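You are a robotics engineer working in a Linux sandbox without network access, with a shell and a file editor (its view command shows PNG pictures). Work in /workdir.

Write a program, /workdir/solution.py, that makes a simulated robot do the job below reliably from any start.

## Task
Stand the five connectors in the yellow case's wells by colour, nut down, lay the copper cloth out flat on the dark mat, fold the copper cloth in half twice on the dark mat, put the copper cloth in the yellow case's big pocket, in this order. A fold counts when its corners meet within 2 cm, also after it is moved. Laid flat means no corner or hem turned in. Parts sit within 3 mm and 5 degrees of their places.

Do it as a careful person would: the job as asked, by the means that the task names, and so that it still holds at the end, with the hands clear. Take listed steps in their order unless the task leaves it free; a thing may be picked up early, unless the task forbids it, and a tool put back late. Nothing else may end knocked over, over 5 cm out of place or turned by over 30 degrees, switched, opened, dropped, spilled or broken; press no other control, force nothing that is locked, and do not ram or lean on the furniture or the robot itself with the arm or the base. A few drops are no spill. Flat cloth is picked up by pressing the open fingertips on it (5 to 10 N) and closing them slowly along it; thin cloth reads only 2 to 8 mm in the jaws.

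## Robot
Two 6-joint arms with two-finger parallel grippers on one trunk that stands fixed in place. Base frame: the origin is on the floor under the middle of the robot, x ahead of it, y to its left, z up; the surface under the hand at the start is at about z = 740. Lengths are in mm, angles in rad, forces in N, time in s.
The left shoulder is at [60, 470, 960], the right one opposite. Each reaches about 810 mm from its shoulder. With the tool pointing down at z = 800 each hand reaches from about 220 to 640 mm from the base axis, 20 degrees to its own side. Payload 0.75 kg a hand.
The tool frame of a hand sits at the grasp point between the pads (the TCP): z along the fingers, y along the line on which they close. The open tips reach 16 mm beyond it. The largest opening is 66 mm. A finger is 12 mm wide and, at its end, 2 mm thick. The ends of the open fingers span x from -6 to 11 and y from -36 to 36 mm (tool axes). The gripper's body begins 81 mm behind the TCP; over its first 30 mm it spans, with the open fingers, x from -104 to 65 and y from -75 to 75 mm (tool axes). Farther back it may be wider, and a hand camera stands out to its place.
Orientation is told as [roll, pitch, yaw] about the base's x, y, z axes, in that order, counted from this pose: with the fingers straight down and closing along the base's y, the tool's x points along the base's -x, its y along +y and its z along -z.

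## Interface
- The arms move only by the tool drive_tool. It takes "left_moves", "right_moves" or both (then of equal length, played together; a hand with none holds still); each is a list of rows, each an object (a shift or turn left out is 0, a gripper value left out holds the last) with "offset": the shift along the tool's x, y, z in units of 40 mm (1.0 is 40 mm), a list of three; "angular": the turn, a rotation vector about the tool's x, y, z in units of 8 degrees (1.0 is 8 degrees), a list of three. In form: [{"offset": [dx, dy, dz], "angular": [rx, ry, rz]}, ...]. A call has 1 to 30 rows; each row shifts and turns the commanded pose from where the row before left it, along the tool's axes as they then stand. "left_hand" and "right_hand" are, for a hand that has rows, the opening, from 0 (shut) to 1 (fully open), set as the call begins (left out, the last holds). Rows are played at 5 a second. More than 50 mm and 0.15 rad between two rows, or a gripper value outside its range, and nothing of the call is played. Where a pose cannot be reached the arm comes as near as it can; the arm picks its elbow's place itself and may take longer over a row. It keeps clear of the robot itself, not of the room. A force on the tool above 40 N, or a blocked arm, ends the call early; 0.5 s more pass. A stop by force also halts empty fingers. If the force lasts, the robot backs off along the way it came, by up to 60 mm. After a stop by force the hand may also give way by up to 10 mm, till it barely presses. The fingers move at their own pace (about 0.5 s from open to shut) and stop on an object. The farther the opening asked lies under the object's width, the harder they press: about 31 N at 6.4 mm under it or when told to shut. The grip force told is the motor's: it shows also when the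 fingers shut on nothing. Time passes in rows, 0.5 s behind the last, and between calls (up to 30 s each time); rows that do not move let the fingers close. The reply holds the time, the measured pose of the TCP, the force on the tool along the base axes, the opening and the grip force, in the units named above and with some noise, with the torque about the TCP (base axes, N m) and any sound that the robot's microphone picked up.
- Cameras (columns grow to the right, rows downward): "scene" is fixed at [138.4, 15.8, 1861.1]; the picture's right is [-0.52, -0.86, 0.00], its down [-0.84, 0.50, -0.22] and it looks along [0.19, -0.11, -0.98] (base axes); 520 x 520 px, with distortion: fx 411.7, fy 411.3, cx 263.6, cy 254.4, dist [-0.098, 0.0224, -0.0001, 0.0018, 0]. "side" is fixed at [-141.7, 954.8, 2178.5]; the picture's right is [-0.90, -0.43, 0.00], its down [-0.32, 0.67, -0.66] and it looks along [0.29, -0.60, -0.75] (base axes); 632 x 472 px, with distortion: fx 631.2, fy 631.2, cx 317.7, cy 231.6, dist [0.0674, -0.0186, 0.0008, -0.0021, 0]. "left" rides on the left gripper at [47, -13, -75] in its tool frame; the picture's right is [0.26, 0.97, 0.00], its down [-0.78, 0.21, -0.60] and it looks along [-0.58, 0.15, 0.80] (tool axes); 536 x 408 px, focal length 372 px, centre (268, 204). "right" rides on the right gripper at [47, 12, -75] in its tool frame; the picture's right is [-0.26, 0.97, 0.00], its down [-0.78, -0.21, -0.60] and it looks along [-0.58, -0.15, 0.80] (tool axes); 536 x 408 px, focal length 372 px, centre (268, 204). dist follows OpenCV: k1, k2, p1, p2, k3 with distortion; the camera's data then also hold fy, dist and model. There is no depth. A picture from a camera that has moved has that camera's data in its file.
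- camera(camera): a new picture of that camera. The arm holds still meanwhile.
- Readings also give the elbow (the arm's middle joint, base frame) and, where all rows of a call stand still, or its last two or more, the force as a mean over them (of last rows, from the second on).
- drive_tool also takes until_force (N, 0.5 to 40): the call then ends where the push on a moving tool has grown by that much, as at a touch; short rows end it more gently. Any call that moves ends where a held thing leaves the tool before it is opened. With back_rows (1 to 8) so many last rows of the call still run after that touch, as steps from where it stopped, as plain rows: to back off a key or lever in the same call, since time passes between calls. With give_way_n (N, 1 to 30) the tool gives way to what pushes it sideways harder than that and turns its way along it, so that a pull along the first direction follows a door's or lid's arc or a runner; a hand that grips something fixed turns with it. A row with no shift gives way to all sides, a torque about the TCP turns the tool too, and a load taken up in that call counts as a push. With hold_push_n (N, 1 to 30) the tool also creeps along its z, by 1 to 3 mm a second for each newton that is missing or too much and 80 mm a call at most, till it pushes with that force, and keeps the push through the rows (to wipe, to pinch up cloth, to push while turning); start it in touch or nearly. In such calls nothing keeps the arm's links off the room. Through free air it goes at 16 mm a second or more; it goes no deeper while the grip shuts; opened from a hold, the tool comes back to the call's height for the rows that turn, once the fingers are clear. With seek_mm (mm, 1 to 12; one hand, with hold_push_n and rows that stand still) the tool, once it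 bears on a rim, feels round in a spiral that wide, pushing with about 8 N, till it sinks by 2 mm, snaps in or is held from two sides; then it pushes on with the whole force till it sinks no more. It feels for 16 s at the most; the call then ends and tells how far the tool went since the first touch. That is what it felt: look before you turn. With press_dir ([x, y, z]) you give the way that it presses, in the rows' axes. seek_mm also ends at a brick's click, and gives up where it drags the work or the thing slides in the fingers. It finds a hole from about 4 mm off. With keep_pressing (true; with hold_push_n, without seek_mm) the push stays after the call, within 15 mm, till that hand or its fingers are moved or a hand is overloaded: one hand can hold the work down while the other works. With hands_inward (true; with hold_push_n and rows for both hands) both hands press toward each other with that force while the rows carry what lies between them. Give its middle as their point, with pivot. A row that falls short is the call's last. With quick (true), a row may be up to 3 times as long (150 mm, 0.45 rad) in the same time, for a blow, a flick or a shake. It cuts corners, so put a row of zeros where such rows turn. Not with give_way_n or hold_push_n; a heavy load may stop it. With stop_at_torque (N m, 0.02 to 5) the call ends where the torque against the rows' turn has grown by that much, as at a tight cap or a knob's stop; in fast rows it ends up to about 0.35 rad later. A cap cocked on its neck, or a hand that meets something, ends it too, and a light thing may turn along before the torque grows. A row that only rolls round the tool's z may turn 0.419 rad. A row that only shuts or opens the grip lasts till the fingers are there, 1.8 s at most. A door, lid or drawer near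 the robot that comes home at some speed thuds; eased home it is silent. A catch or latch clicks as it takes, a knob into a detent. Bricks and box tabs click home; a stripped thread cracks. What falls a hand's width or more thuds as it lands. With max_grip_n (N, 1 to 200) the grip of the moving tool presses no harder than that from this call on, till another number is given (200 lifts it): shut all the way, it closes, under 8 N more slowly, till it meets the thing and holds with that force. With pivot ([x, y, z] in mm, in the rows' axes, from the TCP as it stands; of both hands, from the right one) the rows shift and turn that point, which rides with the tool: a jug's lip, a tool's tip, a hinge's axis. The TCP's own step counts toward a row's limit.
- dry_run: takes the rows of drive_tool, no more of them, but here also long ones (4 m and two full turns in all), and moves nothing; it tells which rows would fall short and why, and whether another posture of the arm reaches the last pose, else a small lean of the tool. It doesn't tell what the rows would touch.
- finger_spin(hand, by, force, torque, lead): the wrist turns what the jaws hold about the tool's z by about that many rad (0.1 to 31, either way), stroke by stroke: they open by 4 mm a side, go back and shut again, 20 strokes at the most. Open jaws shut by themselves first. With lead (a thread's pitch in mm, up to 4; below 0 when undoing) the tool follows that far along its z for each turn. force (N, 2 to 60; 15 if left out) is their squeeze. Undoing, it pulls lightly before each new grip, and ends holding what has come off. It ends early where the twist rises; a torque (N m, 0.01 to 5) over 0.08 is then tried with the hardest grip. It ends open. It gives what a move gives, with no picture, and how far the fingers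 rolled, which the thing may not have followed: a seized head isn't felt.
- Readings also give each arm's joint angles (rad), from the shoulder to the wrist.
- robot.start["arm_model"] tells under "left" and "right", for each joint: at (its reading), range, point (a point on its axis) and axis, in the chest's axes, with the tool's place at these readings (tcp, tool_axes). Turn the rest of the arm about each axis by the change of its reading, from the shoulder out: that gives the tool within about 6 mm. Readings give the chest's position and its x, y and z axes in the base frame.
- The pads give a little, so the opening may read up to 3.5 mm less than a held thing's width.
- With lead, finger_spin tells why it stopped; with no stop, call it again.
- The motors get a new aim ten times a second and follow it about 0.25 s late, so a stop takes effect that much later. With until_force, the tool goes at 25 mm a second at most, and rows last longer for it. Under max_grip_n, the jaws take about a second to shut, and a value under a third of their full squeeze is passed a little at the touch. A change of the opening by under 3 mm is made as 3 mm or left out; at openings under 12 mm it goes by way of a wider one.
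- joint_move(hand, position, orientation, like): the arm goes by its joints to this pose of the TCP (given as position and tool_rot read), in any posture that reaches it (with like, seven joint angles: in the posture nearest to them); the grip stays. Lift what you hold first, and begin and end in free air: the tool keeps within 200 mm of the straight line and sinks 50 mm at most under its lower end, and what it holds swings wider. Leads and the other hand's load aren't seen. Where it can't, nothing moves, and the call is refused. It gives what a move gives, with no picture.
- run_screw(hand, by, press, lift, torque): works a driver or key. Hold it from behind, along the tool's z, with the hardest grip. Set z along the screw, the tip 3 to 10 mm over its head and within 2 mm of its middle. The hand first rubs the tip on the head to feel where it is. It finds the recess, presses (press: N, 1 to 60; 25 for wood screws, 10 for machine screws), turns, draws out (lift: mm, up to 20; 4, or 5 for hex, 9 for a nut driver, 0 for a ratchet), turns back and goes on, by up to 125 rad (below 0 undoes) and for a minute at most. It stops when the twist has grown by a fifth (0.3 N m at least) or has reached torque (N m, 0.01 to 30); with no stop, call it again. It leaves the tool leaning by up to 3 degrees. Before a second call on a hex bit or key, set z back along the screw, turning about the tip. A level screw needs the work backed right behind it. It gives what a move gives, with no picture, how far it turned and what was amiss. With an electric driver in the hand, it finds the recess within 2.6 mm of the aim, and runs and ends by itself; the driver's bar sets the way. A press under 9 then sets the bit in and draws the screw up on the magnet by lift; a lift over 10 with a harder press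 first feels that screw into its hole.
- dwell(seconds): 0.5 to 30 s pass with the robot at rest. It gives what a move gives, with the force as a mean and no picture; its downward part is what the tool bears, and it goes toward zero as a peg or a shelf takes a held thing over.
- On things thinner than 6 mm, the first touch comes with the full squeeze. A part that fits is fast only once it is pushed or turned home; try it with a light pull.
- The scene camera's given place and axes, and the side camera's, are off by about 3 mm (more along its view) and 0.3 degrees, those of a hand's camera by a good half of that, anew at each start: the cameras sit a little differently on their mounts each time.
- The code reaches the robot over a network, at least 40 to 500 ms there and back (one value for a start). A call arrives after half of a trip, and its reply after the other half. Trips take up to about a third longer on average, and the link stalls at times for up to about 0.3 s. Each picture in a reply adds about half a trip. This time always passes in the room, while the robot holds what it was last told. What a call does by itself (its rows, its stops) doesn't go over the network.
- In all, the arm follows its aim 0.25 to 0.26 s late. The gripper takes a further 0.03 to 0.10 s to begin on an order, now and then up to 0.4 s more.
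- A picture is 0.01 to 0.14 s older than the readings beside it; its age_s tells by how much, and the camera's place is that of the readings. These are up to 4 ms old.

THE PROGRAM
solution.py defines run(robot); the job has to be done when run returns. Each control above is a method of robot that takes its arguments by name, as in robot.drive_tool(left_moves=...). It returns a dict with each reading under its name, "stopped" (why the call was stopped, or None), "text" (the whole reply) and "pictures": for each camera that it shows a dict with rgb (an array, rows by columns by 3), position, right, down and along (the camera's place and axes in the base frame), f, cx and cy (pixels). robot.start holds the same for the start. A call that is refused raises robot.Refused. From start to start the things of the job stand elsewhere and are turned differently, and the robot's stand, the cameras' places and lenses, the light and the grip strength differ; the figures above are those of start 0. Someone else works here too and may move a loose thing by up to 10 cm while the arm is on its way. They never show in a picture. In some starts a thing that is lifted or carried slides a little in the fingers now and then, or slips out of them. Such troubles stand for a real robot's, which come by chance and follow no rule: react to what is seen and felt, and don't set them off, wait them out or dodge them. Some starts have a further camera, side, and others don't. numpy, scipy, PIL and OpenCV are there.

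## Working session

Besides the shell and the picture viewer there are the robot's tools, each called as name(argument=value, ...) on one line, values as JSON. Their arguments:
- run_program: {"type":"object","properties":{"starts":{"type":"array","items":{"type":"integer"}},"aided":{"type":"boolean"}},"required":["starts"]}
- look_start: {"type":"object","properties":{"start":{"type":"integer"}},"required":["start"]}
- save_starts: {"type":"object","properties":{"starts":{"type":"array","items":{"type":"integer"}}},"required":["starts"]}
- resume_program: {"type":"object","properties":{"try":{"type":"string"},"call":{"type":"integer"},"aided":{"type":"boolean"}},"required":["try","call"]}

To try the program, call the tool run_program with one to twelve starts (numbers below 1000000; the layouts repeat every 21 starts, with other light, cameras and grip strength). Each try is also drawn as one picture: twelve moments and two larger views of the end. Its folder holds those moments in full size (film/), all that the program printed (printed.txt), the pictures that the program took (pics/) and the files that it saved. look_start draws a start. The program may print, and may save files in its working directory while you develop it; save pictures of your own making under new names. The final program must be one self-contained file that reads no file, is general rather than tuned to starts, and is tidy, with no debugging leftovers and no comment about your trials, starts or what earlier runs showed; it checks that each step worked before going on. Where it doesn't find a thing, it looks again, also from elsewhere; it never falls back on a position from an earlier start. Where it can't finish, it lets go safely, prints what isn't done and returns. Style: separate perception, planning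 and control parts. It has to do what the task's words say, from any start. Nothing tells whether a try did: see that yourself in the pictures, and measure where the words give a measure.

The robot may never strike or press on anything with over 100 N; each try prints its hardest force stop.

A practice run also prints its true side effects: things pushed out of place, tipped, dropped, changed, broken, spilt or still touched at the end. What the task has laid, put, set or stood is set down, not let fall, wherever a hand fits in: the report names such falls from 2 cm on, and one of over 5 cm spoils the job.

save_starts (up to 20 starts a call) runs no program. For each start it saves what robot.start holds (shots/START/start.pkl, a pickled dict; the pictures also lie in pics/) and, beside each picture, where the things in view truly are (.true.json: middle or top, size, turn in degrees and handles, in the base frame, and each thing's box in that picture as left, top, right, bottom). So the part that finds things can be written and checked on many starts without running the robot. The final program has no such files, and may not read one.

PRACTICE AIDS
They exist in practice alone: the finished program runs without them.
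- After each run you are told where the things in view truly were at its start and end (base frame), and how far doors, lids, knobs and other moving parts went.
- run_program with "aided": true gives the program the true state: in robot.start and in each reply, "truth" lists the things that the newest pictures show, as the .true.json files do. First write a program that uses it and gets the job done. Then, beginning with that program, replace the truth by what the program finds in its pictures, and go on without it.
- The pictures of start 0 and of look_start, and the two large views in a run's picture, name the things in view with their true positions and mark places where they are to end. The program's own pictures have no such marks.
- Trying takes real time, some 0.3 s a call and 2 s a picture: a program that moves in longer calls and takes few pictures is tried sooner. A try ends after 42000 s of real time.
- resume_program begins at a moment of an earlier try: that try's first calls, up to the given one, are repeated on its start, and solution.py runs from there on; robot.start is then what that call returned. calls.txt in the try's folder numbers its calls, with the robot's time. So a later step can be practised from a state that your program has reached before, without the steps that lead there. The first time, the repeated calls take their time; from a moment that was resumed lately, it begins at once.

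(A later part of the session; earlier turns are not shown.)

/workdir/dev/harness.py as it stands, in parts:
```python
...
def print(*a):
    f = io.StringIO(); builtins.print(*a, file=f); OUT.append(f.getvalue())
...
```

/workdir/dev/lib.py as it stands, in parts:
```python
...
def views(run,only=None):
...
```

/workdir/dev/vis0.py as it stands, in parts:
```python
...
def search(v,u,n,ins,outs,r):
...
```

```bash
cd /workdir/runs; for s in 96 97 98 99 100 101 102 103 104 105 106 107; do echo "== $s"; grep -v 'text:' 061_start$s/log.txt | grep -E 'NOTE|pushed|dragged|SETBACK' | sed -e 's/frame \[\[.*\]\] //' -e 's/^ *//' -e 's/ edge .*//' -e 's/ t[0-9]*$//' -e 's/from [^ ]* //' | cut -c1-150; done
```

```text
== 96
[200] NOTE        [6,7,0] [27,17,3] [32,19,4] bottom [342,53,743] xy 37 3d 37 [170,164,186,169]
[217] pushed [5,1,2] [26,3,4] [37,7,7] bottom [340,47,743]
[220] NOTE Je     [4,3,1] [26,11,3] [32,10,6] bottom [340,48,743] xy 34 3d 34 [173,158,181,166]
[236] pushed [4,3,1] [25,11,3] [31,10,6] bottom [340,48,743]
[239] NOTE Jf     [4,3,1] [25,11,3] [31,10,6] bottom [340,48,743] xy 33 3d 33 [172,160,174,168]
[254] dragged [-12,-4,0] [4,5,3] [5,2,4] bottom [340,49,743] by [-22,-5] went [-22,-6]
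[257] NOTE Dt     [-12,-5,0] [-2,5,2] [0,1,5] bottom [340,49,743] xy 14 3d 14 [168,166,176,167]
[281] NOTE P      [-12,-5,0] [-1,5,2] [1,1,5] bottom [340,49,743] xy 15 3d 15 [168,168,175,167]
[307] NOTE        [-5,1,1] [5,6,5] [1,-12,7] bottom [438,-307,745] xy 18 3d 19 [154,153,163,159]
== 97
[184] NOTE        [-1,4,3] [9,10,1] [16,7,2] bottom [312,63,748] xy 17 3d 18 [169,165,172,169]
[209] NOTE P      [-1,4,3] [9,9,1] [12,1,2] bottom [312,63,748] xy 13 3d 13 [169,163,171,172]
[225] pushed [-1,4,3] [8,8,2] [11,0,2] bottom [312,63,748]
[228] NOTE Jf     [-1,4,3] [9,8,2] [11,0,2] bottom [312,63,748] xy 13 3d 13 [171,164,144,172]
[244] pushed [0,1,2] [9,4,3] [11,-2,6] bottom [308,49,743]
[247] NOTE Je     [-2,4,1] [5,7,2] [8,0,4] bottom [309,50,744] xy 11 3d 11 [173,160,151,154]
[260] dragged [-2,3,4] [3,6,4] [-2,4,8] bottom [309,54,743] by [-8,4] went [-6,4]
[263] NOTE Dt     [-4,4,2] [1,8,2] [-3,4,4] bottom [309,54,743] xy 8 3d 8 [174,168,154,162]
[289] NOTE        [-2,2,2] [1,4,3] [-1,-15,2] bottom [384,-304,749] xy 19 3d 19 [154,152,155,157]
[301] dragged [-2,2,5] [1,4,6] [-1,-14,7] bottom [384,-284,746] by [1,20] went [0,20]
[304] NOTE Dt     [-3,2,2] [0,4,4] [-3,-15,2] bottom [385,-284,748] xy 19 3d 19 [153,152,155,157]
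[316] dragged [-3,1,4] [0,1,6] [-4,-14,7] bottom [387,-267,745] by [2,20] went [1,20]
[319] NOTE Dt     [-3,0,3] [0,0,5] [-3,-14,3] bottom [385,-266,747] xy 14 3d 15 [154,156,156,142]
== 98
[255] NOTE        [8,16,0] [-1,19,0] [2,17,2] bottom [325,62,743] xy 19 3d 19 [169,169,163,168]
[268] dragged [8,16,0] [-1,20,0] [3,17,3] bottom [325,62,743] by [4,0] went [2,-2]
[271] NOTE Df     [8,16,0] [-1,20,0] [2,17,3] bottom [325,62,743] xy 20 3d 20 [168,171,164,167]
[285] dragged [8,17,0] [0,16,4] [4,14,5] bottom [327,59,743] by [2,-8] went [4,-8]
[288] NOTE Dt     [8,16,0] [0,17,0] [3,16,3] bottom [326,61,743] xy 18 3d 18 [169,171,163,166]
[304] pushed [5,3,-3] [-3,3,-1] [0,2,3] bottom [324,55,746]
[307] NOTE Je     [4,1,-6] [-3,14,3] [-1,12,6] bottom [326,57,749] xy 15 3d 17 [170,166,162,160]
[320] dragged [4,1,-6] [-3,14,3] [-1,13,6] bottom [326,57,749] by [0,5] went [-2,3]
[323] NOTE Dn     [4,0,-7] [-2,16,2] [-1,14,5] bottom [326,58,750] xy 17 3d 19 [168,167,162,161]
[349] NOTE        [2,6,0] [-3,7,1] [-1,4,3] bottom [393,-364,745] xy 8 3d 8 [152,159,153,157]
== 99
[183] NOTE        [1,-4,2] [9,14,-2] [9,11,9] bottom [312,67,745] xy 20 3d 20 [172,169,173,166]
[206] NOTE P      [0,-4,2] [8,8,1] [7,3,10] bottom [312,67,745] xy 14 3d 14 [166,165,174,174]
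[222] pushed [0,-4,1] [7,8,1] [6,3,9] bottom [312,67,745]
[225] NOTE Jf     [0,-4,1] [7,8,1] [6,3,9] bottom [312,67,745] xy 14 3d 14 [166,167,170,173]
[241] pushed [2,-1,3] [7,2,3] [7,2,7] bottom [309,52,743]
[244] NOTE Je     [2,4,5] [6,12,3] [6,9,10] bottom [308,52,743] xy 13 3d 15 [170,166,165,161]
[258] dragged [1,3,1] [6,9,3] [-2,-3,9] bottom [309,59,743] by [-5,-5] went [-7,-6]
[261] NOTE Dt     [1,3,4] [6,10,5] [-3,0,10] bottom [309,60,743] xy 13 3d 14 [169,166,172,166]
[287] NOTE        [-2,-16,5] [1,-12,5] [-2,-16,7] bottom [375,-303,746] xy 16 3d 18 [157,150,156,160]
[299] dragged [-2,-17,5] [1,-13,6] [-2,-16,8] bottom [377,-293,745] by [2,10] went [1,9]
[302] NOTE Dt     [-2,-17,4] [1,-13,5] [-2,-17,8] bottom [377,-292,746] xy 17 3d 19 [156,149,158,160]
[314] dragged [-2,-17,5] [1,-14,6] [-2,-17,10] bottom [379,-281,745] by [2,10] went [1,11]
[317] NOTE Dt     [-2,-16,5] [1,-13,6] [-2,-16,9] bottom [378,-282,745] xy 16 3d 18 [157,152,157,158]
== 100
[247] NOTE        [1,-1,2] [13,5,3] [12,-8,11] bottom [342,74,743] xy 14 3d 18 [168,158,175,170]
[261] dragged [1,-1,2] [12,4,3] [12,-8,12] bottom [342,74,743] by [-14,0] went [-11,5]
[264] NOTE Df     [1,-1,2] [12,4,3] [12,-8,12] bottom [342,74,743] xy 14 3d 19 [169,163,169,168]
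[278] dragged [-1,0,1] [5,11,4] [5,2,12] bottom [342,74,743] by [-7,11] went [-8,11]
[281] NOTE Dt     [-1,1,2] [2,16,2] [0,7,10] bottom [342,74,743] xy 16 3d 16 [169,161,164,170]
[296] pushed [-2,-3,1] [0,5,11] [-4,-8,18] bottom [340,70,743]
[299] NOTE Je     [-2,-2,1] [-2,7,3] [-4,-3,9] bottom [340,71,743] xy 10 3d 12 [170,160,163,169]
[311] dragged [-2,-2,1] [-2,7,2] [-4,-4,9] bottom [340,71,743] by [0,2] went [0,0]
[314] NOTE Dn     [-2,-2,1] [-2,8,2] [-4,-3,8] bottom [340,71,743] xy 11 3d 13 [171,160,161,168]
[340] NOTE        [-1,-1,1] [0,1,5] [-6,-18,9] bottom [443,-347,745] xy 20 3d 21 [155,155,154,158]
[352] dragged [-1,-1,1] [0,1,4] [-8,-19,11] bottom [452,-325,745] by [7,22] went [7,22]
[355] NOTE Dt     [-1,-1,1] [0,1,5] [-8,-18,10] bottom [451,-325,745] xy 21 3d 22 [157,155,155,159]
[367] dragged [-2,0,1] [5,-4,16] [-7,-9,14] bottom [464,-316,745] by [9,22] went [11,20]
[370] NOTE Dt     [-1,0,2] [5,0,15] [-8,-8,13] bottom [462,-316,745] xy 15 3d 17 [156,157,155,155]
== 101
[186] NOTE        [-1,3,2] [5,11,3] [8,7,14] bottom [312,60,743] xy 12 3d 18 [174,162,169,167]
[202] pushed [-1,-4,1] [3,-1,3] [8,0,16] bottom [310,52,743]
[205] NOTE Je     [-1,0,2] [3,3,3] [7,-2,14] bottom [309,56,743] xy 8 3d 16 [172,165,170,161]
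[223] pushed [-1,0,2] [3,3,3] [7,-2,14] bottom [309,56,743]
[226] NOTE Jf     [-1,0,2] [3,3,3] [7,-2,14] bottom [309,56,743] xy 8 3d 16 [173,168,158,161]
[242] dragged [-3,4,0] [-2,8,5] [5,-2,20] bottom [309,56,743] by [-7,4] went [-5,6]
[245] NOTE Dt     [-4,5,1] [-4,11,2] [0,6,14] bottom [309,56,743] xy 12 3d 15 [170,167,159,167]
[271] NOTE P      [-4,5,1] [-4,10,2] [2,2,14] bottom [309,56,743] xy 11 3d 16 [165,170,163,171]
[297] NOTE        [-2,0,2] [0,4,3] [2,-17,15] bottom [391,-348,745] xy 21 3d 24 [155,155,156,161]
[309] dragged [-3,0,2] [0,4,4] [3,-19,16] bottom [388,-324,745] by [-4,23] went [-5,24]
[312] NOTE Dt     [-3,0,2] [0,4,2] [0,-18,15] bottom [387,-324,745] xy 22 3d 26 [155,155,156,162]
[325] dragged [-3,0,3] [0,0,6] [5,-15,23] bottom [387,-312,745] by [-2,24] went [-2,25]
[328] NOTE Dt     [-3,-1,2] [0,0,5] [1,-16,26] bottom [386,-312,745] xy 16 3d 31 [157,161,156,142]
== 102
[303] NOTE        [6,-3,4] [-39,12,6] [-34,1,16] bottom [353,63,743] xy 47 3d 47 [157,190,179,167]
[317] dragged [13,-4,4] [-26,17,1] [-18,9,17] bottom [353,64,743] by [34,0] went [25,-7]
[320] NOTE Df     [13,-4,4] [-26,17,1] [-19,8,17] bottom [353,64,743] xy 44 3d 44 [164,186,169,167]
[334] dragged [15,-5,1] [-16,15,9] [-3,2,18] bottom [354,64,743] by [15,-2] went [16,-5]
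[337] NOTE Dt     [13,-4,3] [-19,19,6] [-8,8,18] bottom [353,64,743] xy 39 3d 40 [164,186,162,170]
[353] pushed [12,-6,6] [-26,-7,0] [-19,-8,20] bottom [353,63,743]
[356] NOTE Je     [12,-3,8] [-25,-1,0] [-19,1,21] bottom [353,63,743] xy 37 3d 38 [163,185,168,147]
== 103
[280] NOTE        [2,8,0] [-27,12,0] [-18,-6,13] bottom [328,64,743] xy 30 3d 30 [158,186,189,167]
[295] dragged [3,8,0] [-27,12,0] [-14,-3,13] bottom [328,64,743] by [28,0] went [28,-2]
[298] NOTE Df     [3,8,0] [-27,12,0] [-14,-3,13] bottom [328,64,743] xy 30 3d 30 [160,183,185,168]
[313] dragged [4,12,1] [-26,21,1] [-10,6,18] bottom [328,64,742] by [2,11] went [0,11]
[316] NOTE Dt     [4,12,0] [-26,24,0] [-13,12,12] bottom [328,64,743] xy 35 3d 35 [159,182,189,175]
[331] pushed [1,3,0] [-31,-1,0] [-19,-2,18] bottom [328,64,743]
[334] NOTE Je     [2,8,0] [-28,13,0] [-21,0,15] bottom [328,64,743] xy 31 3d 31 [158,182,194,161]
[348] dragged [3,14,0] [-21,37,0] [-19,26,16] bottom [328,64,743] by [0,30] went [0,31]
[351] NOTE Dn     [3,14,0] [-21,38,0] [-19,26,15] bottom [328,64,743] xy 43 3d 43 [157,176,199,177]
[377] NOTE        [0,6,1] [-32,32,0] [-21,19,12] bottom [401,-337,745] xy 45 3d 45 [144,186,196,176]
== 104
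[236] NOTE        [-14,25,0] [-9,31,6] [-2,33,6] bottom [323,41,743] xy 33 3d 34 [157,158,169,168]
[248] dragged [-14,25,0] [-9,31,6] [-2,33,6] bottom [323,41,743] by [-2,0] went [0,0]
[251] NOTE Df     [-14,25,0] [-9,31,5] [-4,31,6] bottom [323,41,743] xy 32 3d 33 [158,162,169,166]
[265] dragged [-15,24,2] [-11,27,9] [-3,8,14] bottom [323,41,742] by [-4,-19] went [-1,-20]
[268] NOTE Dt     [-15,23,0] [-11,27,7] [-9,14,7] bottom [323,42,743] xy 29 3d 30 [159,164,167,174]
[284] pushed [-16,16,3] [-10,17,9] [-11,3,19] bottom [318,30,743]
[287] NOTE Je     [-17,21,0] [-12,25,7] [-11,12,9] bottom [318,31,743] xy 28 3d 29 [162,160,166,166]
[300] dragged [-17,21,0] [-12,25,7] [-11,12,9] bottom [318,31,743] by [0,4] went [0,1]
[303] NOTE Dn     [-17,21,0] [-12,25,7] [-12,13,9] bottom [318,31,743] xy 28 3d 29 [163,159,165,167]
[329] NOTE        [-1,7,0] [3,9,8] [-18,-39,2] bottom [381,-301,745] xy 52 3d 53 [147,150,174,185]
[341] dragged [0,8,0] [4,9,7] [-23,-36,4] bottom [398,-276,745] by [11,26] went [11,26]
[344] NOTE Dt     [0,8,0] [4,9,8] [-25,-35,1] bottom [398,-276,745] xy 53 3d 53 [147,152,174,179]
[356] dragged [0,-1,4] [4,0,7] [-26,-22,9] bottom [417,-266,745] by [16,23] went [16,22]
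[359] NOTE Dt     [-1,-1,5] [3,0,7] [-27,-21,6] bottom [418,-266,745] xy 37 3d 37 [148,162,172,148]
== 105
[96] SETBACK stopped in row 8 (left hand): the held thing left the tool; the commanded pose is now the measured one
[281] NOTE        [-3,7,2] [14,9,2] [14,4,20] bottom [310,69,743] xy 17 3d 25 [168,161,177,168]
[297] pushed [-6,4,5] [10,3,3] [10,-3,19] bottom [313,58,743]
[300] NOTE Je     [-7,1,2] [7,2,2] [7,-7,17] bottom [312,66,747] xy 16 3d 22 [172,163,172,159]
[316] pushed [-8,1,2] [6,2,3] [5,-6,17] bottom [312,66,746]
[319] NOTE Jf     [-8,1,2] [6,2,2] [5,-6,17] bottom [312,66,746] xy 15 3d 21 [173,164,161,160]
[333] dragged [-9,4,2] [-2,10,5] [-2,4,9] bottom [311,66,743] by [-7,8] went [-6,9]
[336] NOTE Dt     [-9,5,3] [-3,12,2] [-2,6,12] bottom [311,66,743] xy 12 3d 14 [168,161,167,168]
== 106
[85] SETBACK no second corner shows
[244] NOTE        [2,6,6] [20,-6,9] [17,13,11] bottom [322,61,743] xy 22 3d 24 [161,158,167,169]
[261] pushed [3,3,12] [27,-8,19] [14,-6,14] bottom [320,48,743]
[264] NOTE Je     [2,3,10] [22,-4,17] [10,2,17] bottom [320,54,743] xy 22 3d 28 [167,158,163,163]
[280] pushed [2,3,10] [22,-4,17] [10,2,17] bottom [320,54,743]
[283] NOTE Jf     [2,3,10] [22,-4,17] [10,2,17] bottom [320,54,743] xy 22 3d 28 [167,160,161,164]
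[296] dragged [1,3,9] [23,-11,7] [19,-4,17] bottom [320,54,743] by [3,-6] went [4,-6]
[299] NOTE Dt     [0,3,7] [19,-8,8] [8,3,14] bottom [320,54,743] xy 22 3d 22 [167,158,162,168]
== 107
[185] NOTE        [-1,6,2] [-14,10,0] [-15,8,6] bottom [336,62,743] xy 17 3d 18 [161,170,180,171]
[199] dragged [1,7,1] [-1,20,1] [2,20,6] bottom [336,62,743] by [17,0] went [16,3]
[202] NOTE Df     [1,7,1] [-1,19,1] [2,20,6] bottom [336,62,743] xy 20 3d 21 [168,170,166,170]
[215] dragged [2,3,1] [-2,12,2] [0,8,8] bottom [336,62,743] by [-2,-13] went [0,-12]
[218] NOTE Dt     [3,4,1] [-2,15,1] [0,13,7] bottom [335,62,743] xy 15 3d 15 [167,168,166,168]
[235] pushed [2,2,0] [-7,5,2] [-2,6,9] bottom [334,55,744]
[238] NOTE Je     [2,6,0] [-6,12,1] [-3,11,6] bottom [334,58,743] xy 13 3d 13 [166,165,169,166]
[252] dragged [3,6,0] [-5,11,1] [-3,12,5] bottom [334,59,743] by [0,7] went [-3,7]
[255] NOTE Dn     [3,6,0] [-5,12,1] [-2,13,5] bottom [334,59,743] xy 13 3d 14 [166,165,168,165]
[281] NOTE        [2,3,1] [-1,5,3] [1,5,8] bottom [392,-308,745] xy 5 3d 9 [151,151,154,157]
[294] dragged [1,3,1] [-2,5,2] [1,4,10] bottom [391,-315,745] by [-1,-7] went [-2,-7]
[297] NOTE Dt     [2,2,0] [-2,4,2] [0,4,7] bottom [388,-316,746] xy 4 3d 8 [152,153,155,158]
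[310] dragged [2,2,1] [-2,4,2] [2,3,11] bottom [388,-324,745] by [0,-7] went [1,-8]
[313] NOTE Dt     [2,3,0] [-2,4,2] [0,4,7] bottom [386,-326,746] xy 4 3d 8 [153,154,153,160]
```

```bash
cd /workdir/dev; cat > t60.py <<'E'
import sys,glob,re,json,numpy as np
def C(m):
    r=re.findall(r'\[\[[-\d,\[\]]*\]\]',m); return np.array(json.loads(r[-1])) if r else None
for run in sorted(sum([glob.glob(f'/workdir/runs/{b}_*') for b in sys.argv[1].split(',')],[])):
    L=[l for l in open(run+'/log.txt') if 'text:' not in l]; o=None
    for i,l in enumerate(L):
        if ' SHAPE ' in l: last=l
        if ' HALVE ' in l:
            c=C(last); m=c.mean(0); o=[int(np.argmax((c[:,:2]-m[:2])@d)) for d in ((-1,-1),(1,-1),(1,1),(-1,1))]
        if ' STOW ' in l or ' SQUARE_UP ' in l:
            S=lambda c:' '.join('%3d%4d'%tuple((c[o[k]]-c[o[0]])[:2]) +'|' for k in (1,2,3))
            out=[]
            for m in L[i+1:]:
                if ' hems ' in m: c0=C(m); out.append(S(c0))
                if ' touch ' in m: g=int(m.split()[2]); y0=int(re.findall(r'at\[(-?\d+),(-?\d+)\]',m)[0][1]); miss=re.findall(r'miss(\[.*?\])',m)[0]
                if ' gaps ' in m:
                    y1=re.findall(r"'\[(-?\d+),(-?\d+),(-?\d+)",m)[0]; out.append('g%d %s->%4.1f inner%+3d z%s bot%+3d '%(g,miss.ljust(9),float(re.findall(r'gaps \[(.*?)\]',m)[0]),int(y1[1])-(y0+g/2),y1[2],C(m)[o[0],1]-c0[o[0],1])+S(C(m)))
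                if ' low ' in m and C(m) is not None: out.append(S(C(m)))
                if ' SHAPE ' in m: out.append(S(C(m))); break
                if ' NOTE ' in m: r=re.findall(r'\[(-?\d+),(-?\d+),-?\d+\]',m)[:3]; out.append(' '.join('%3s%4s|'%x for x in r)); break
                if 'SETBACK' in m: break
            print(run[-12:].replace('_start',' '),l.split()[1][:2],'  '.join(out))
E
python3 t60.py 059,060,061
```

```text
Traceback (most recent call last):
  File "/workdir/dev/t60.py", line 17, in <module>
    y1=re.findall(r"'\[(-?\d+),(-?\d+),(-?\d+)",m)[0]; out.append('g%d %s->%4.1f inner%+3d z%s bot%+3d '%(g,miss.ljust(9),float(re.findall(r'gaps \[(.*?)\]',m)[0]),int(y1[1])-(y0+g/2),y1[2],C(m)[o[0],1]-c0[o[0],1])+S(C(m)))
                                                                                                                                                                                                           ^^
NameError: name 'c0' is not defined. Did you mean: 'c'?
```

```bash
cd /workdir/dev; sed -i 's/            out=\[\]$/            out=[]; c0=C(last)/' t60.py; python3 t60.py 059,060,061 | cut -c1-190
```

```text
/059 72 SQ g48 [0,1,-1] ->12.5 inner -3 z1 bot +0   4   7|  21  16|  24  15|   -6   8| -36   7| -41   1|   -4   6| -37   4| -41  -2|
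/059 72 ST g48 [0,0,-1] ->11.4 inner +1 z1 bot +0  -4   6| -38   5| -42  -2|  -29   6| -11   7| -13  -1|  -29   6| -11   6| -13  -1|
/059 73 SQ g48 [0,1,-1] -> 9.9 inner +0 z0 bot +0  -1   6|  10  15|  14  13|   47 -69|  62 -63|  14  -4|   52 -31|  67 -25|  14  -2|
/059 74 SQ g48 [2,1,-1] -> 9.6 inner +1 z0 bot +1   7  15|   8  16|   3  10|   31 -56|  35 -12|   8  -5|   35 -28|  58  42|  14 -11|
/059 76 SQ g48 [-2,0,-1]-> 4.4 inner +4 z2 bot +0   1   2|  15   0|  14  -4|  -12  -7| -22 -28| -23 -34|  -10  -9| -16 -30| -17 -33|
/059 76 ST g48 [0,1,-1] -> 7.1 inner +1 z0 bot +0  -9  -7| -17 -28| -16 -32|    0  -7|  -8 -35|  -6 -37|    0  -6|  -9 -34|  -7 -37|
/059 77 SQ g48 [-2,-2,-1]-> 4.4 inner +0 z0 bot +0   2   4|  -7   9|   5   9|   -6   4| -11   8|  -3   2|    0   4|   1   8|  10   4|
/059 77 ST g48 [1,1,0]  -> 8.8 inner +1 z0 bot +1   2   9|   3  12|  12  10|    3   6|   3   8|   6 -10|    3   6|   3   8|   6 -10|
/059 79 SQ g48 [1,1,-1] -> 9.4 inner -1 z1 bot +0   5   9|   8  17|   5  -7|   56 -73|  63 -48|  37   0|   56 -38|  64 -11|  36   2|
/059 80 SQ g48 [1,1,-1] -> 8.9 inner +2 z0 bot +0  -5  -7|   0  -1|  11  15|  -10  10|  -7  19|  -4  21|   -9  10|  -7  18|  -3  19|
/059 80 ST g48 [0,0,-1] ->10.1 inner +6 z0 bot +3 -10  10|  -7  18|  -3  19|   -6  -2|  -2   5|   1  -9|   -6  -1|  -1   5|   1  -9|
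/059 82 SQ g48 [-1,1,0] -> 9.0 inner -2 z1 bot +0  -9   6|  -6  10|   3  10|   -7   4|  -4   3|  -2 -11|   -7   4|  -5   3|  -2 -10|
/059 82 ST g48 [0,2,-1] -> 9.2 inner +0 z1 bot +1  -8   5|  -6   5|  -4  -8|  -10   1|  -8   1|  -6 -23|  -10   2|  -7   1|  -8 -23|
/059 83 SQ g48 [0,0,-1] ->13.3 inner +0 z1 bot -1   7   8|   8  24|  14  21|    0   3|   0   1|  -4  -6|   -1   3|  -1   2|  -5  -6|
/060 84 SQ   5   6|  29  14|  31  15|  g48 [1,1,-1] -> 8.7 inner +2 z2 bot +0   5   6|  29  14|  31  16|    6   2|  33   3|  39  -1|    6   2|  33   2|  39  -1|
/060 84 SQ   6   2|  33   2|  39  -1|  g48 [1,1,-1] -> 6.0 inner -1 z1 bot +0   6   2|  33   2|  39  -4|    5   3|  30  -8|  36 -13|    5   3|  30  -8|  36 -12|
/060 85 SQ   7   7|   3  12|  14  11|  g40 [-1,1,-1]-> 8.3 inner +1 z0 bot +0   7   8|   2  13|  14  12|    7   6|   2   7|  15   1|    7   6|   2   7|  15   2|
/060 85 ST   7   6|   2   7|  15   2|  g40 [0,1,-1] -> 8.5 inner -1 z0 bot +0   7   6|   3   7|  15  -4|    6   4|   3   6|  13 -12|    6   3|   4   5|  12 -12|
/060 86 SQ  12  19|   1  21|  10   7|  g40 [1,3,-1] -> 4.0 inner +4 z7 bot +0  12  20|   1  21|  10   7|   10   7|   1   5|  10  -9|   10   8|   1   6|  10  -8|
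/060 86 ST  10   8|   1   6|  10  -8|  g40 [2,2,0]  -> 4.0 inner -2 z1 bot +0  10   8|   0   6|   9  -8|    7   8|  -2   6|   6 -11|    7   7|  -1   6|   6 -11|
/060 87 SQ   6  17|  14  21|  13  18|  g48 [0,1,-1] -> 3.8 inner +4 z6 bot +0   5  18|  13  23|  12  21|    2  10|   9  12|   8   9|    2   9|  10  12|   8   9|
/060 87 ST   2   9|  10  12|   8   9|  g40 [1,1,0]  -> 3.5 inner +2 z1 bot +0   2   9|   9  12|   8   9|    0   3|   6   3|   7   5|    1   3|   6   3|   8   5|
/060 89 SQ  -2   1|   9  11|  12  10|  g48 [0,2,-1] ->10.1 inner -1 z0 bot +3  -1   5|  10  15|  14  14|   -1   4|  10  12|   9  -7|   -1   4|  10  12|   9  -8|
/060 89 ST  -1   4|  10  12|   9  -8|  g40 [2,0,-1] -> 8.6 inner +3 z0 bot +0  -1   4|  10  11|  10 -11|    2   3|  12   8|  11 -13|    2   2|  13   8|  10 -14|
/060 90 SQ  11  11|   8  17|  12  13|  g40 [0,0,-1] -> 7.0 inner +1 z0 bot +0  10  12|   8  18|  13  13|   10   9|   6   7|  11   3|    8   9|   5   7|  10   4|
/060 90 ST   8   9|   5   7|  10   4|  g40 [1,2,-1] -> 4.4 inner +0 z1 bot +0   8   9|   5   7|  12  -3|    7   9|   4   9|  11   2|    7   9|   4   9|  11   1|
/060 92 SQ  -3   9|   2   9|  10   9|  g48 [1,1,-1] ->10.4 inner +1 z1 bot +0  -2  11|   3  10|  10  12|   -3   5|   7   4|  14   3|   -3   5|   8   4|  15   3|
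/060 92 ST  -3   5|   8   4|  15   3|  g40 [-1,1,-1]-> 4.2 inner +2 z1 bot +0  -3   5|   8   2|  17  -1|   -2   1|  10  -5|  18  -7|   -2   1|  10  -5|  18  -7|
/060 93 SQ   5   8|  32  15|  29  11|  g40 [1,3,-1] -> 3.3 inner +1 z4 bot +0   4   8|  32  15|  29  11|    3   8|  30  17|  27  13|    3   8|  30  18|  27  15|
/060 93 SQ   3   8|  30  18|  27  15|  g40 [-1,0,-2]-> 5.3 inner +4 z2 bot -1   3   9|  29  19|  27  16|    3   8|  29  20|  27  17|    3   8|  29  20|  27  17|
/060 94 SQ   5  13|  16  17|  17  13|  g48 [-3,-2,-1]-> 4.7 inner +4 z3 bot +0   5  13|  16  18|  17  14|    5   7|  16  12|  16   7|    5   7|  16  12|  16   7|
/060 94 ST   5   7|  16  12|  16   7|  g40 [0,1,-1] -> 3.4 inner +2 z0 bot +0   5   7|  16  12|  16   7|    4   4|  16  10|  16   7|    4   4|  16  10|  16   7|
/060 95 SQ -27  36| -13  40| -23   7|  g40 [-1,1,-1]-> 4.4 inner -2 z1 bot +1 -27  35| -14  40| -24   1|  -35 -24| -23 -16| -25 -56|  -34 -26| -21 -18| -22 -58|
/060 95 ST -34 -26| -21 -18| -22 -58|  g40 [1,1,-1] -> 8.5 inner -3 z1 bot -1 -35 -25| -22 -17| -21 -60|  -33 -19| -21 -13| -24 -60|  -35 -15| -22 -11| -29 -57|
061 100 ST  -2  -2|  -2   8|  -4  -3|  g42 [0,1,0]  -> 9.7 inner +2 z1 bot +0  -2  -2|  -2   8|  -4  -2|   -1  -1|   0   1|  -6 -18|   -1  -1|   0   1|  -6 -18|
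061 101 ST  -4   5|  -4  10|   2   2|  g42 [1,2,1]  ->10.5 inner +1 z0 bot +0  -4   5|  -4  11|   2   2|   -3   0|  -1   4|   1 -18|   -2   0|   0   4|   2 -17|
061 103 ST   3  14| -21  38| -19  26|  g42 [0,2,0]  -> 5.5 inner +6 z6 bot +0   3  15| -21  37| -19  27|   -1   6| -35  31| -23  19|    0   6| -32  32| -21  19|
061 104 ST -17  21| -12  25| -12  13|  g42 [-2,3,-1]-> 1.9 inner +1 z2 bot +0 -17  21| -12  24| -17   1|   -2   8|   2  10| -18 -39|   -1   7|   3   9| -18 -39|
061 107 ST   3   6|  -5  12|  -2  13|  g42 [0,0,-1] -> 8.8 inner +1 z-1 bot +1   4   9|  -4  15|  -1  16|    2   2|  -2   4|   1   5|    2   3|  -1   5|   1   5|
/061 96 ST -12  -5|  -1   5|   1   1|  g42 [-1,1,1] -> 3.4 inner -1 z0 bot +0 -12  -5|  -1   4|   1 -10|   -5   0|   5   5|   1 -13|   -5   1|   5   6|   1 -12|
/061 97 ST  -4   4|   1   8|  -3   4|  g42 [-1,0,1] -> 3.0 inner +3 z2 bot +1  -4   4|   0   8|  -2  -2|   -3   2|  -1   4|  -1 -14|   -2   2|   1   4|  -1 -15|
/061 98 ST   4   0|  -2  16|  -1  14|  g42 [1,1,0]  -> 6.5 inner +3 z3 bot +0   4   0|  -2  15|  -1  14|    2   6|  -3   7|   0   4|    2   6|  -3   7|  -1   4|
/061 99 ST   1   3|   6  10|  -3   0|  g42 [-2,2,0] -> 7.1 inner +3 z2 bot +0   1   3|   5   9|  -3  -3|    0 -17|   3 -13|   0 -17|   -2 -16|   1 -12|  -2 -16|
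```

```bash
cd /workdir/dev; sed -n 1,110p ../src/20_vision.py; cat > t61.py <<'E'
from lib import *
import re
# dataset of packet close-ups -> /workdir/dev/close.pkl
def C(m):
    r=re.findall(r'\[\[[-\d,\[\]]*\]\]',m); return np.array(json.loads(r[-1])) if r else None
D=[]
for run in sorted(sum([glob.glob(f'/workdir/runs/{b}_*') for b in sys.argv[1].split(',')],[])):
    L=[l for l in open(run+'/log.txt') if 'text:' not in l]; name=run.split('/')[-1]; want={}
    for l in L:
        if ' SHAPE ' in l: last=l
        if ' HALVE ' in l:
            c=C(last); m=c.mean(0); o=[int(np.argmax((c[:,:2]-m[:2])@d)) for d in ((-1,-1),(1,-1),(1,1),(-1,1))]
        if 'frame [[' in l: F=np.array(json.loads(re.findall(r'frame (\[\[.*?\]\])',l)[0]),float)
        if re.search(r'\] (QUARTER|SQUARE_UP|STOW)',l): stage={'QU':'F2','SQ':'FQ','ST':'W'}[l.split()[1][:2]]
        if ' NOTE ' in l and not l.split()[2].startswith('['): stage=stage.split('+')[0]+'+'+l.split()[2]
        if '] closeup' in l:
            n=int(re.findall(r'\[(\d+)\]',l)[0])
            if name.startswith('060'): ns={'b':n-2*(stage=='FQ'),'a':n-2-2*(stage=='FQ')}
            else: ns={'b':n}
            for k,n in ns.items(): want[n]=(k,stage,F,o)
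    for v in views(name,lambda d:d['call'] in want):
        k,stage,F,o=want[v.call]; t=[t for t in v.info['truth'] if t['name']=='copper cloth']
        if not t: continue
        D.append(dict(run=name,call=v.call,kind=k,stage=stage,F=F,c=np.array(t[0]['own_corners'],float)[o]))
pickle.dump(D,open('close.pkl','wb')); print(len(D))
E
python3 t61.py 060,061
```

```text
# ======================================================================================
# Perception: pictures, colours and the landmarks (mat and case)
# ======================================================================================

SLATE, WOOD, YELLOW, RED, ORANGE, BLUE, GREEN, COPPER, WHITE, DARK, UNSEEN = range(11)
SLATE_CHROMA = (-0.10, -0.10)
# What the labels look like, as log(red / green) and log(green / blue).
SAMPLES = [(SLATE, SLATE_CHROMA), (WOOD, (0.27, 0.42)), (COPPER, (0.50, 0.48)),
           (YELLOW, (0.24, 1.25)), (YELLOW, (0.22, 1.9)), (RED, (1.30, 0.05)), (RED, (1.35, 0.6)),
           (ORANGE, (0.78, 0.95)), (ORANGE, (0.8, 1.4)), (ORANGE, (0.85, 2.0)),
           (BLUE, (-0.70, -0.70)), (BLUE, (-0.35, -0.62)), (GREEN, (-0.95, 0.55)), (GREEN, (-0.6, 1.0))]
LEAST_CONTRAST = 0.15
COLOUR = {"green": GREEN, "white": WHITE, "blue": BLUE, "orange": ORANGE, "red": RED}


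def any_of(*labels):
    return sum(1 << k for k in set(labels))


def none_of(*labels):
    return any_of(*range(UNSEEN)) & ~any_of(*labels)


class View:
    """A picture with its camera. tone is the colour cast and the mat's brightness in it."""

    def __init__(self, picture, tone=None):
        self.rgb = picture["rgb"].astype(np.float32)
        self.logs = np.log(cv2.GaussianBlur(self.rgb, (0, 0), 0.7) + 4)
        self.focal = np.array([picture["f"], picture.get("fy", picture["f"])])
        self.centre = np.array([picture["cx"], picture["cy"]]) - 0.5
        self.lens = np.array(picture.get("dist", np.zeros(5)), float)
        axes = np.array([picture["right"], picture["down"], picture["along"]]).T
        self.read_frame = frame(Rotation.from_matrix(axes).as_matrix(), picture["position"])
        self.frame = self.read_frame
        self.joints = self.tool = None
        self.set_tone((0.0, 0.0, 65.0) if tone is None else tone)

    def set_tone(self, tone):
        self.tone = tone
        logs = self.logs
        self.chroma = logs[..., :2] - logs[..., 1:] - np.float32(tone[:2])
        self.light = (np.exp(logs.max(-1)) - 4) / np.float32(tone[2])
        a, b = self.chroma[..., 0], self.chroma[..., 1]
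        nearest = np.argmin([(a - p) ** 2 + (b - q) ** 2 for _, (p, q) in SAMPLES], 0)
        labels = np.array([label for label, _ in SAMPLES], np.uint8)[nearest]
        labels[(labels == SLATE) & (self.light > 1.6)] = WHITE
        labels[self.light < np.where(np.isin(labels, (RED, BLUE, GREEN)), 0.35, 0.56)] = DARK
        self.labels = labels

    @property
    def eye(self):
        return self.frame[:3, 3]

    def project(self, points, camera=None):
        camera = self.frame if camera is None else camera
        local = (np.asarray(points, float) - camera[:3, 3]) @ camera[:3, :3]
        flat = np.clip(local[..., :2] / np.maximum(local[..., 2:], 1e-3), -3, 3)
        if self.lens.any():
            k1, k2, p1, p2, k3 = self.lens
            x, y = flat[..., 0], flat[..., 1]
            r = np.minimum(x * x + y * y, 1.2)
            gain = 1 + r * (k1 + r * (k2 + r * k3))
            flat = np.stack([x * gain + 2 * p1 * x * y + p2 * (r + 2 * x * x),
                             y * gain + 2 * p2 * x * y + p1 * (r + 2 * y * y)], -1)
        return flat * self.focal + self.centre

    def rays(self, pixels):
        flat = (np.asarray(pixels, float) - self.centre) / self.focal
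        if self.lens.any() and flat.size:
            flat = cv2.undistortPoints(flat.reshape(-1, 1, 2), np.eye(3), self.lens).reshape(flat.shape)
        return at_height(flat, 1.0) @ self.frame[:3, :3].T

    def on_plane(self, pixels, z):
        rays = self.rays(pixels)
        return self.eye + rays * ((z - self.eye[2]) / np.minimum(rays[..., 2:], -1e-3))

    def pick(self, image, pixels, outside):
        """Values of an image of this view at the nearest pixels."""
        rows, columns = image.shape[:2]
        x, y = np.rint(pixels[..., 0]).astype(int), np.rint(pixels[..., 1]).astype(int)
        values = image[np.clip(y, 0, rows - 1), np.clip(x, 0, columns - 1)]
        values[(x < 0) | (x >= columns) | (y < 0) | (y >= rows)] = outside
        return values

    def shows(self, pixels, label_sets):
        return (label_sets >> self.pick(self.labels, pixels, UNSEEN).astype(int)) & 1 > 0

    def contrast(self, pixels, others):
        return norm(self.pick(self.logs, pixels, 0) - self.pick(self.logs, others, 0))

    def sample(self, image, pixels):
        return cv2.remap(image, pixels.astype(np.float32), None, cv2.INTER_LINEAR,
                         borderMode=cv2.BORDER_REPLICATE)

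    def tone_on(self, mat):
        """Colour cast and brightness as the mat shows them; None if too little of it shows."""
        grid = np.mgrid[-170:171:10, -170:171:10].reshape(2, -1).T
        pixels = self.project(at_height(placed(mat, grid), MAT_Z))
        pixels = pixels[self.shows(pixels, any_of(SLATE))]
        if len(pixels) < 150:
            return None
        cast = np.median(self.pick(self.chroma, pixels, 0), 0) - SLATE_CHROMA + self.tone[:2]
        return (*cast, np.percentile(self.pick(self.light, pixels, 0), 65) * self.tone[2])


class Outline:
    """Points on edges, with the ways outward and along, and the colours on either side."""
138
```

```bash
cd /workdir; ls; ls dev src runs | head -150; wc -l src/*.py
```

```text
dev
mont.py
old
pics
runs
shots
solution.py
src
start0
sum.py
sum.txt
dev:
base0.py
build.py
c2.py
c3.py
c4.py
c5.py
c6.py
c7.py
close.pkl
common.py
e1.py
e10.py
e11.py
e12.py
e13.py
e14.py
e15.py
e16.py
e17.py
e18.py
e19.py
e2.py
e20.py
e3.py
e30.py
e31.py
e32.py
e33.py
e34.py
e4.py
e40.py
e41.py
e42.py
e43.py
e44.py
e5.py
e6.py
e7.py
e8.py
e9.py
fake.py
fits.pkl
harness.py
lib.py
lint.py
old2_35_cloth.py
old2_80_cloth.py
old_80_cloth.py
r46.pkl
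res.sh
src_v1
t1.py
t10.py
t11.py
t12.py
t13.py
t14.py
t15.py
t16.py
t17.py
t18.py
t19.py
t2.py
t20.py
t21.py
t22.py
t23.py
t24.py
t25.py
t26.py
t27.py
t28.py
t29.py
t3.py
t30.py
t31.py
t32.py
t33.py
t34.py
t35.py
t36.py
t37.py
t38.py
t39.py
t4.py
t40.py
t41.py
t42.py
t43.py
t44.py
t45.py
t46.py
t47.py
t48.py
t49.py
t5.py
t50.py
t51.py
t52.py
t53.py
t54.py
t55.py
t56.py
t57.py
t58.py
t59.py
t6.py
t60.py
t61.py
t7.py
t8.py
t9.py
tile.py
u.py
vis0.py
x1.py
x2.py
x3.py
x4.py
x5.py

runs:
003_start0
004_start0
004_start3
005_start0
005_start3
006_start0
007_start1
007_start2
007_start4
007_start5
007_start6
007_start7
008_start1
008_start2
008_start4
008_start5
008_start6
008_start7
009_start0
009_start1
009_start2
009_start3
009_start4
009_start5
010_start3
010_start4
011_start0
   274 src/10_geometry.py
   395 src/20_vision.py
   186 src/30_connectors.py
   191 src/35_cloth.py
   185 src/40_planning.py
   142 src/50_control.py
    99 src/60_survey.py
   271 src/70_seating.py
   517 src/80_cloth.py
    74 src/90_packing.py
  2334 total
```

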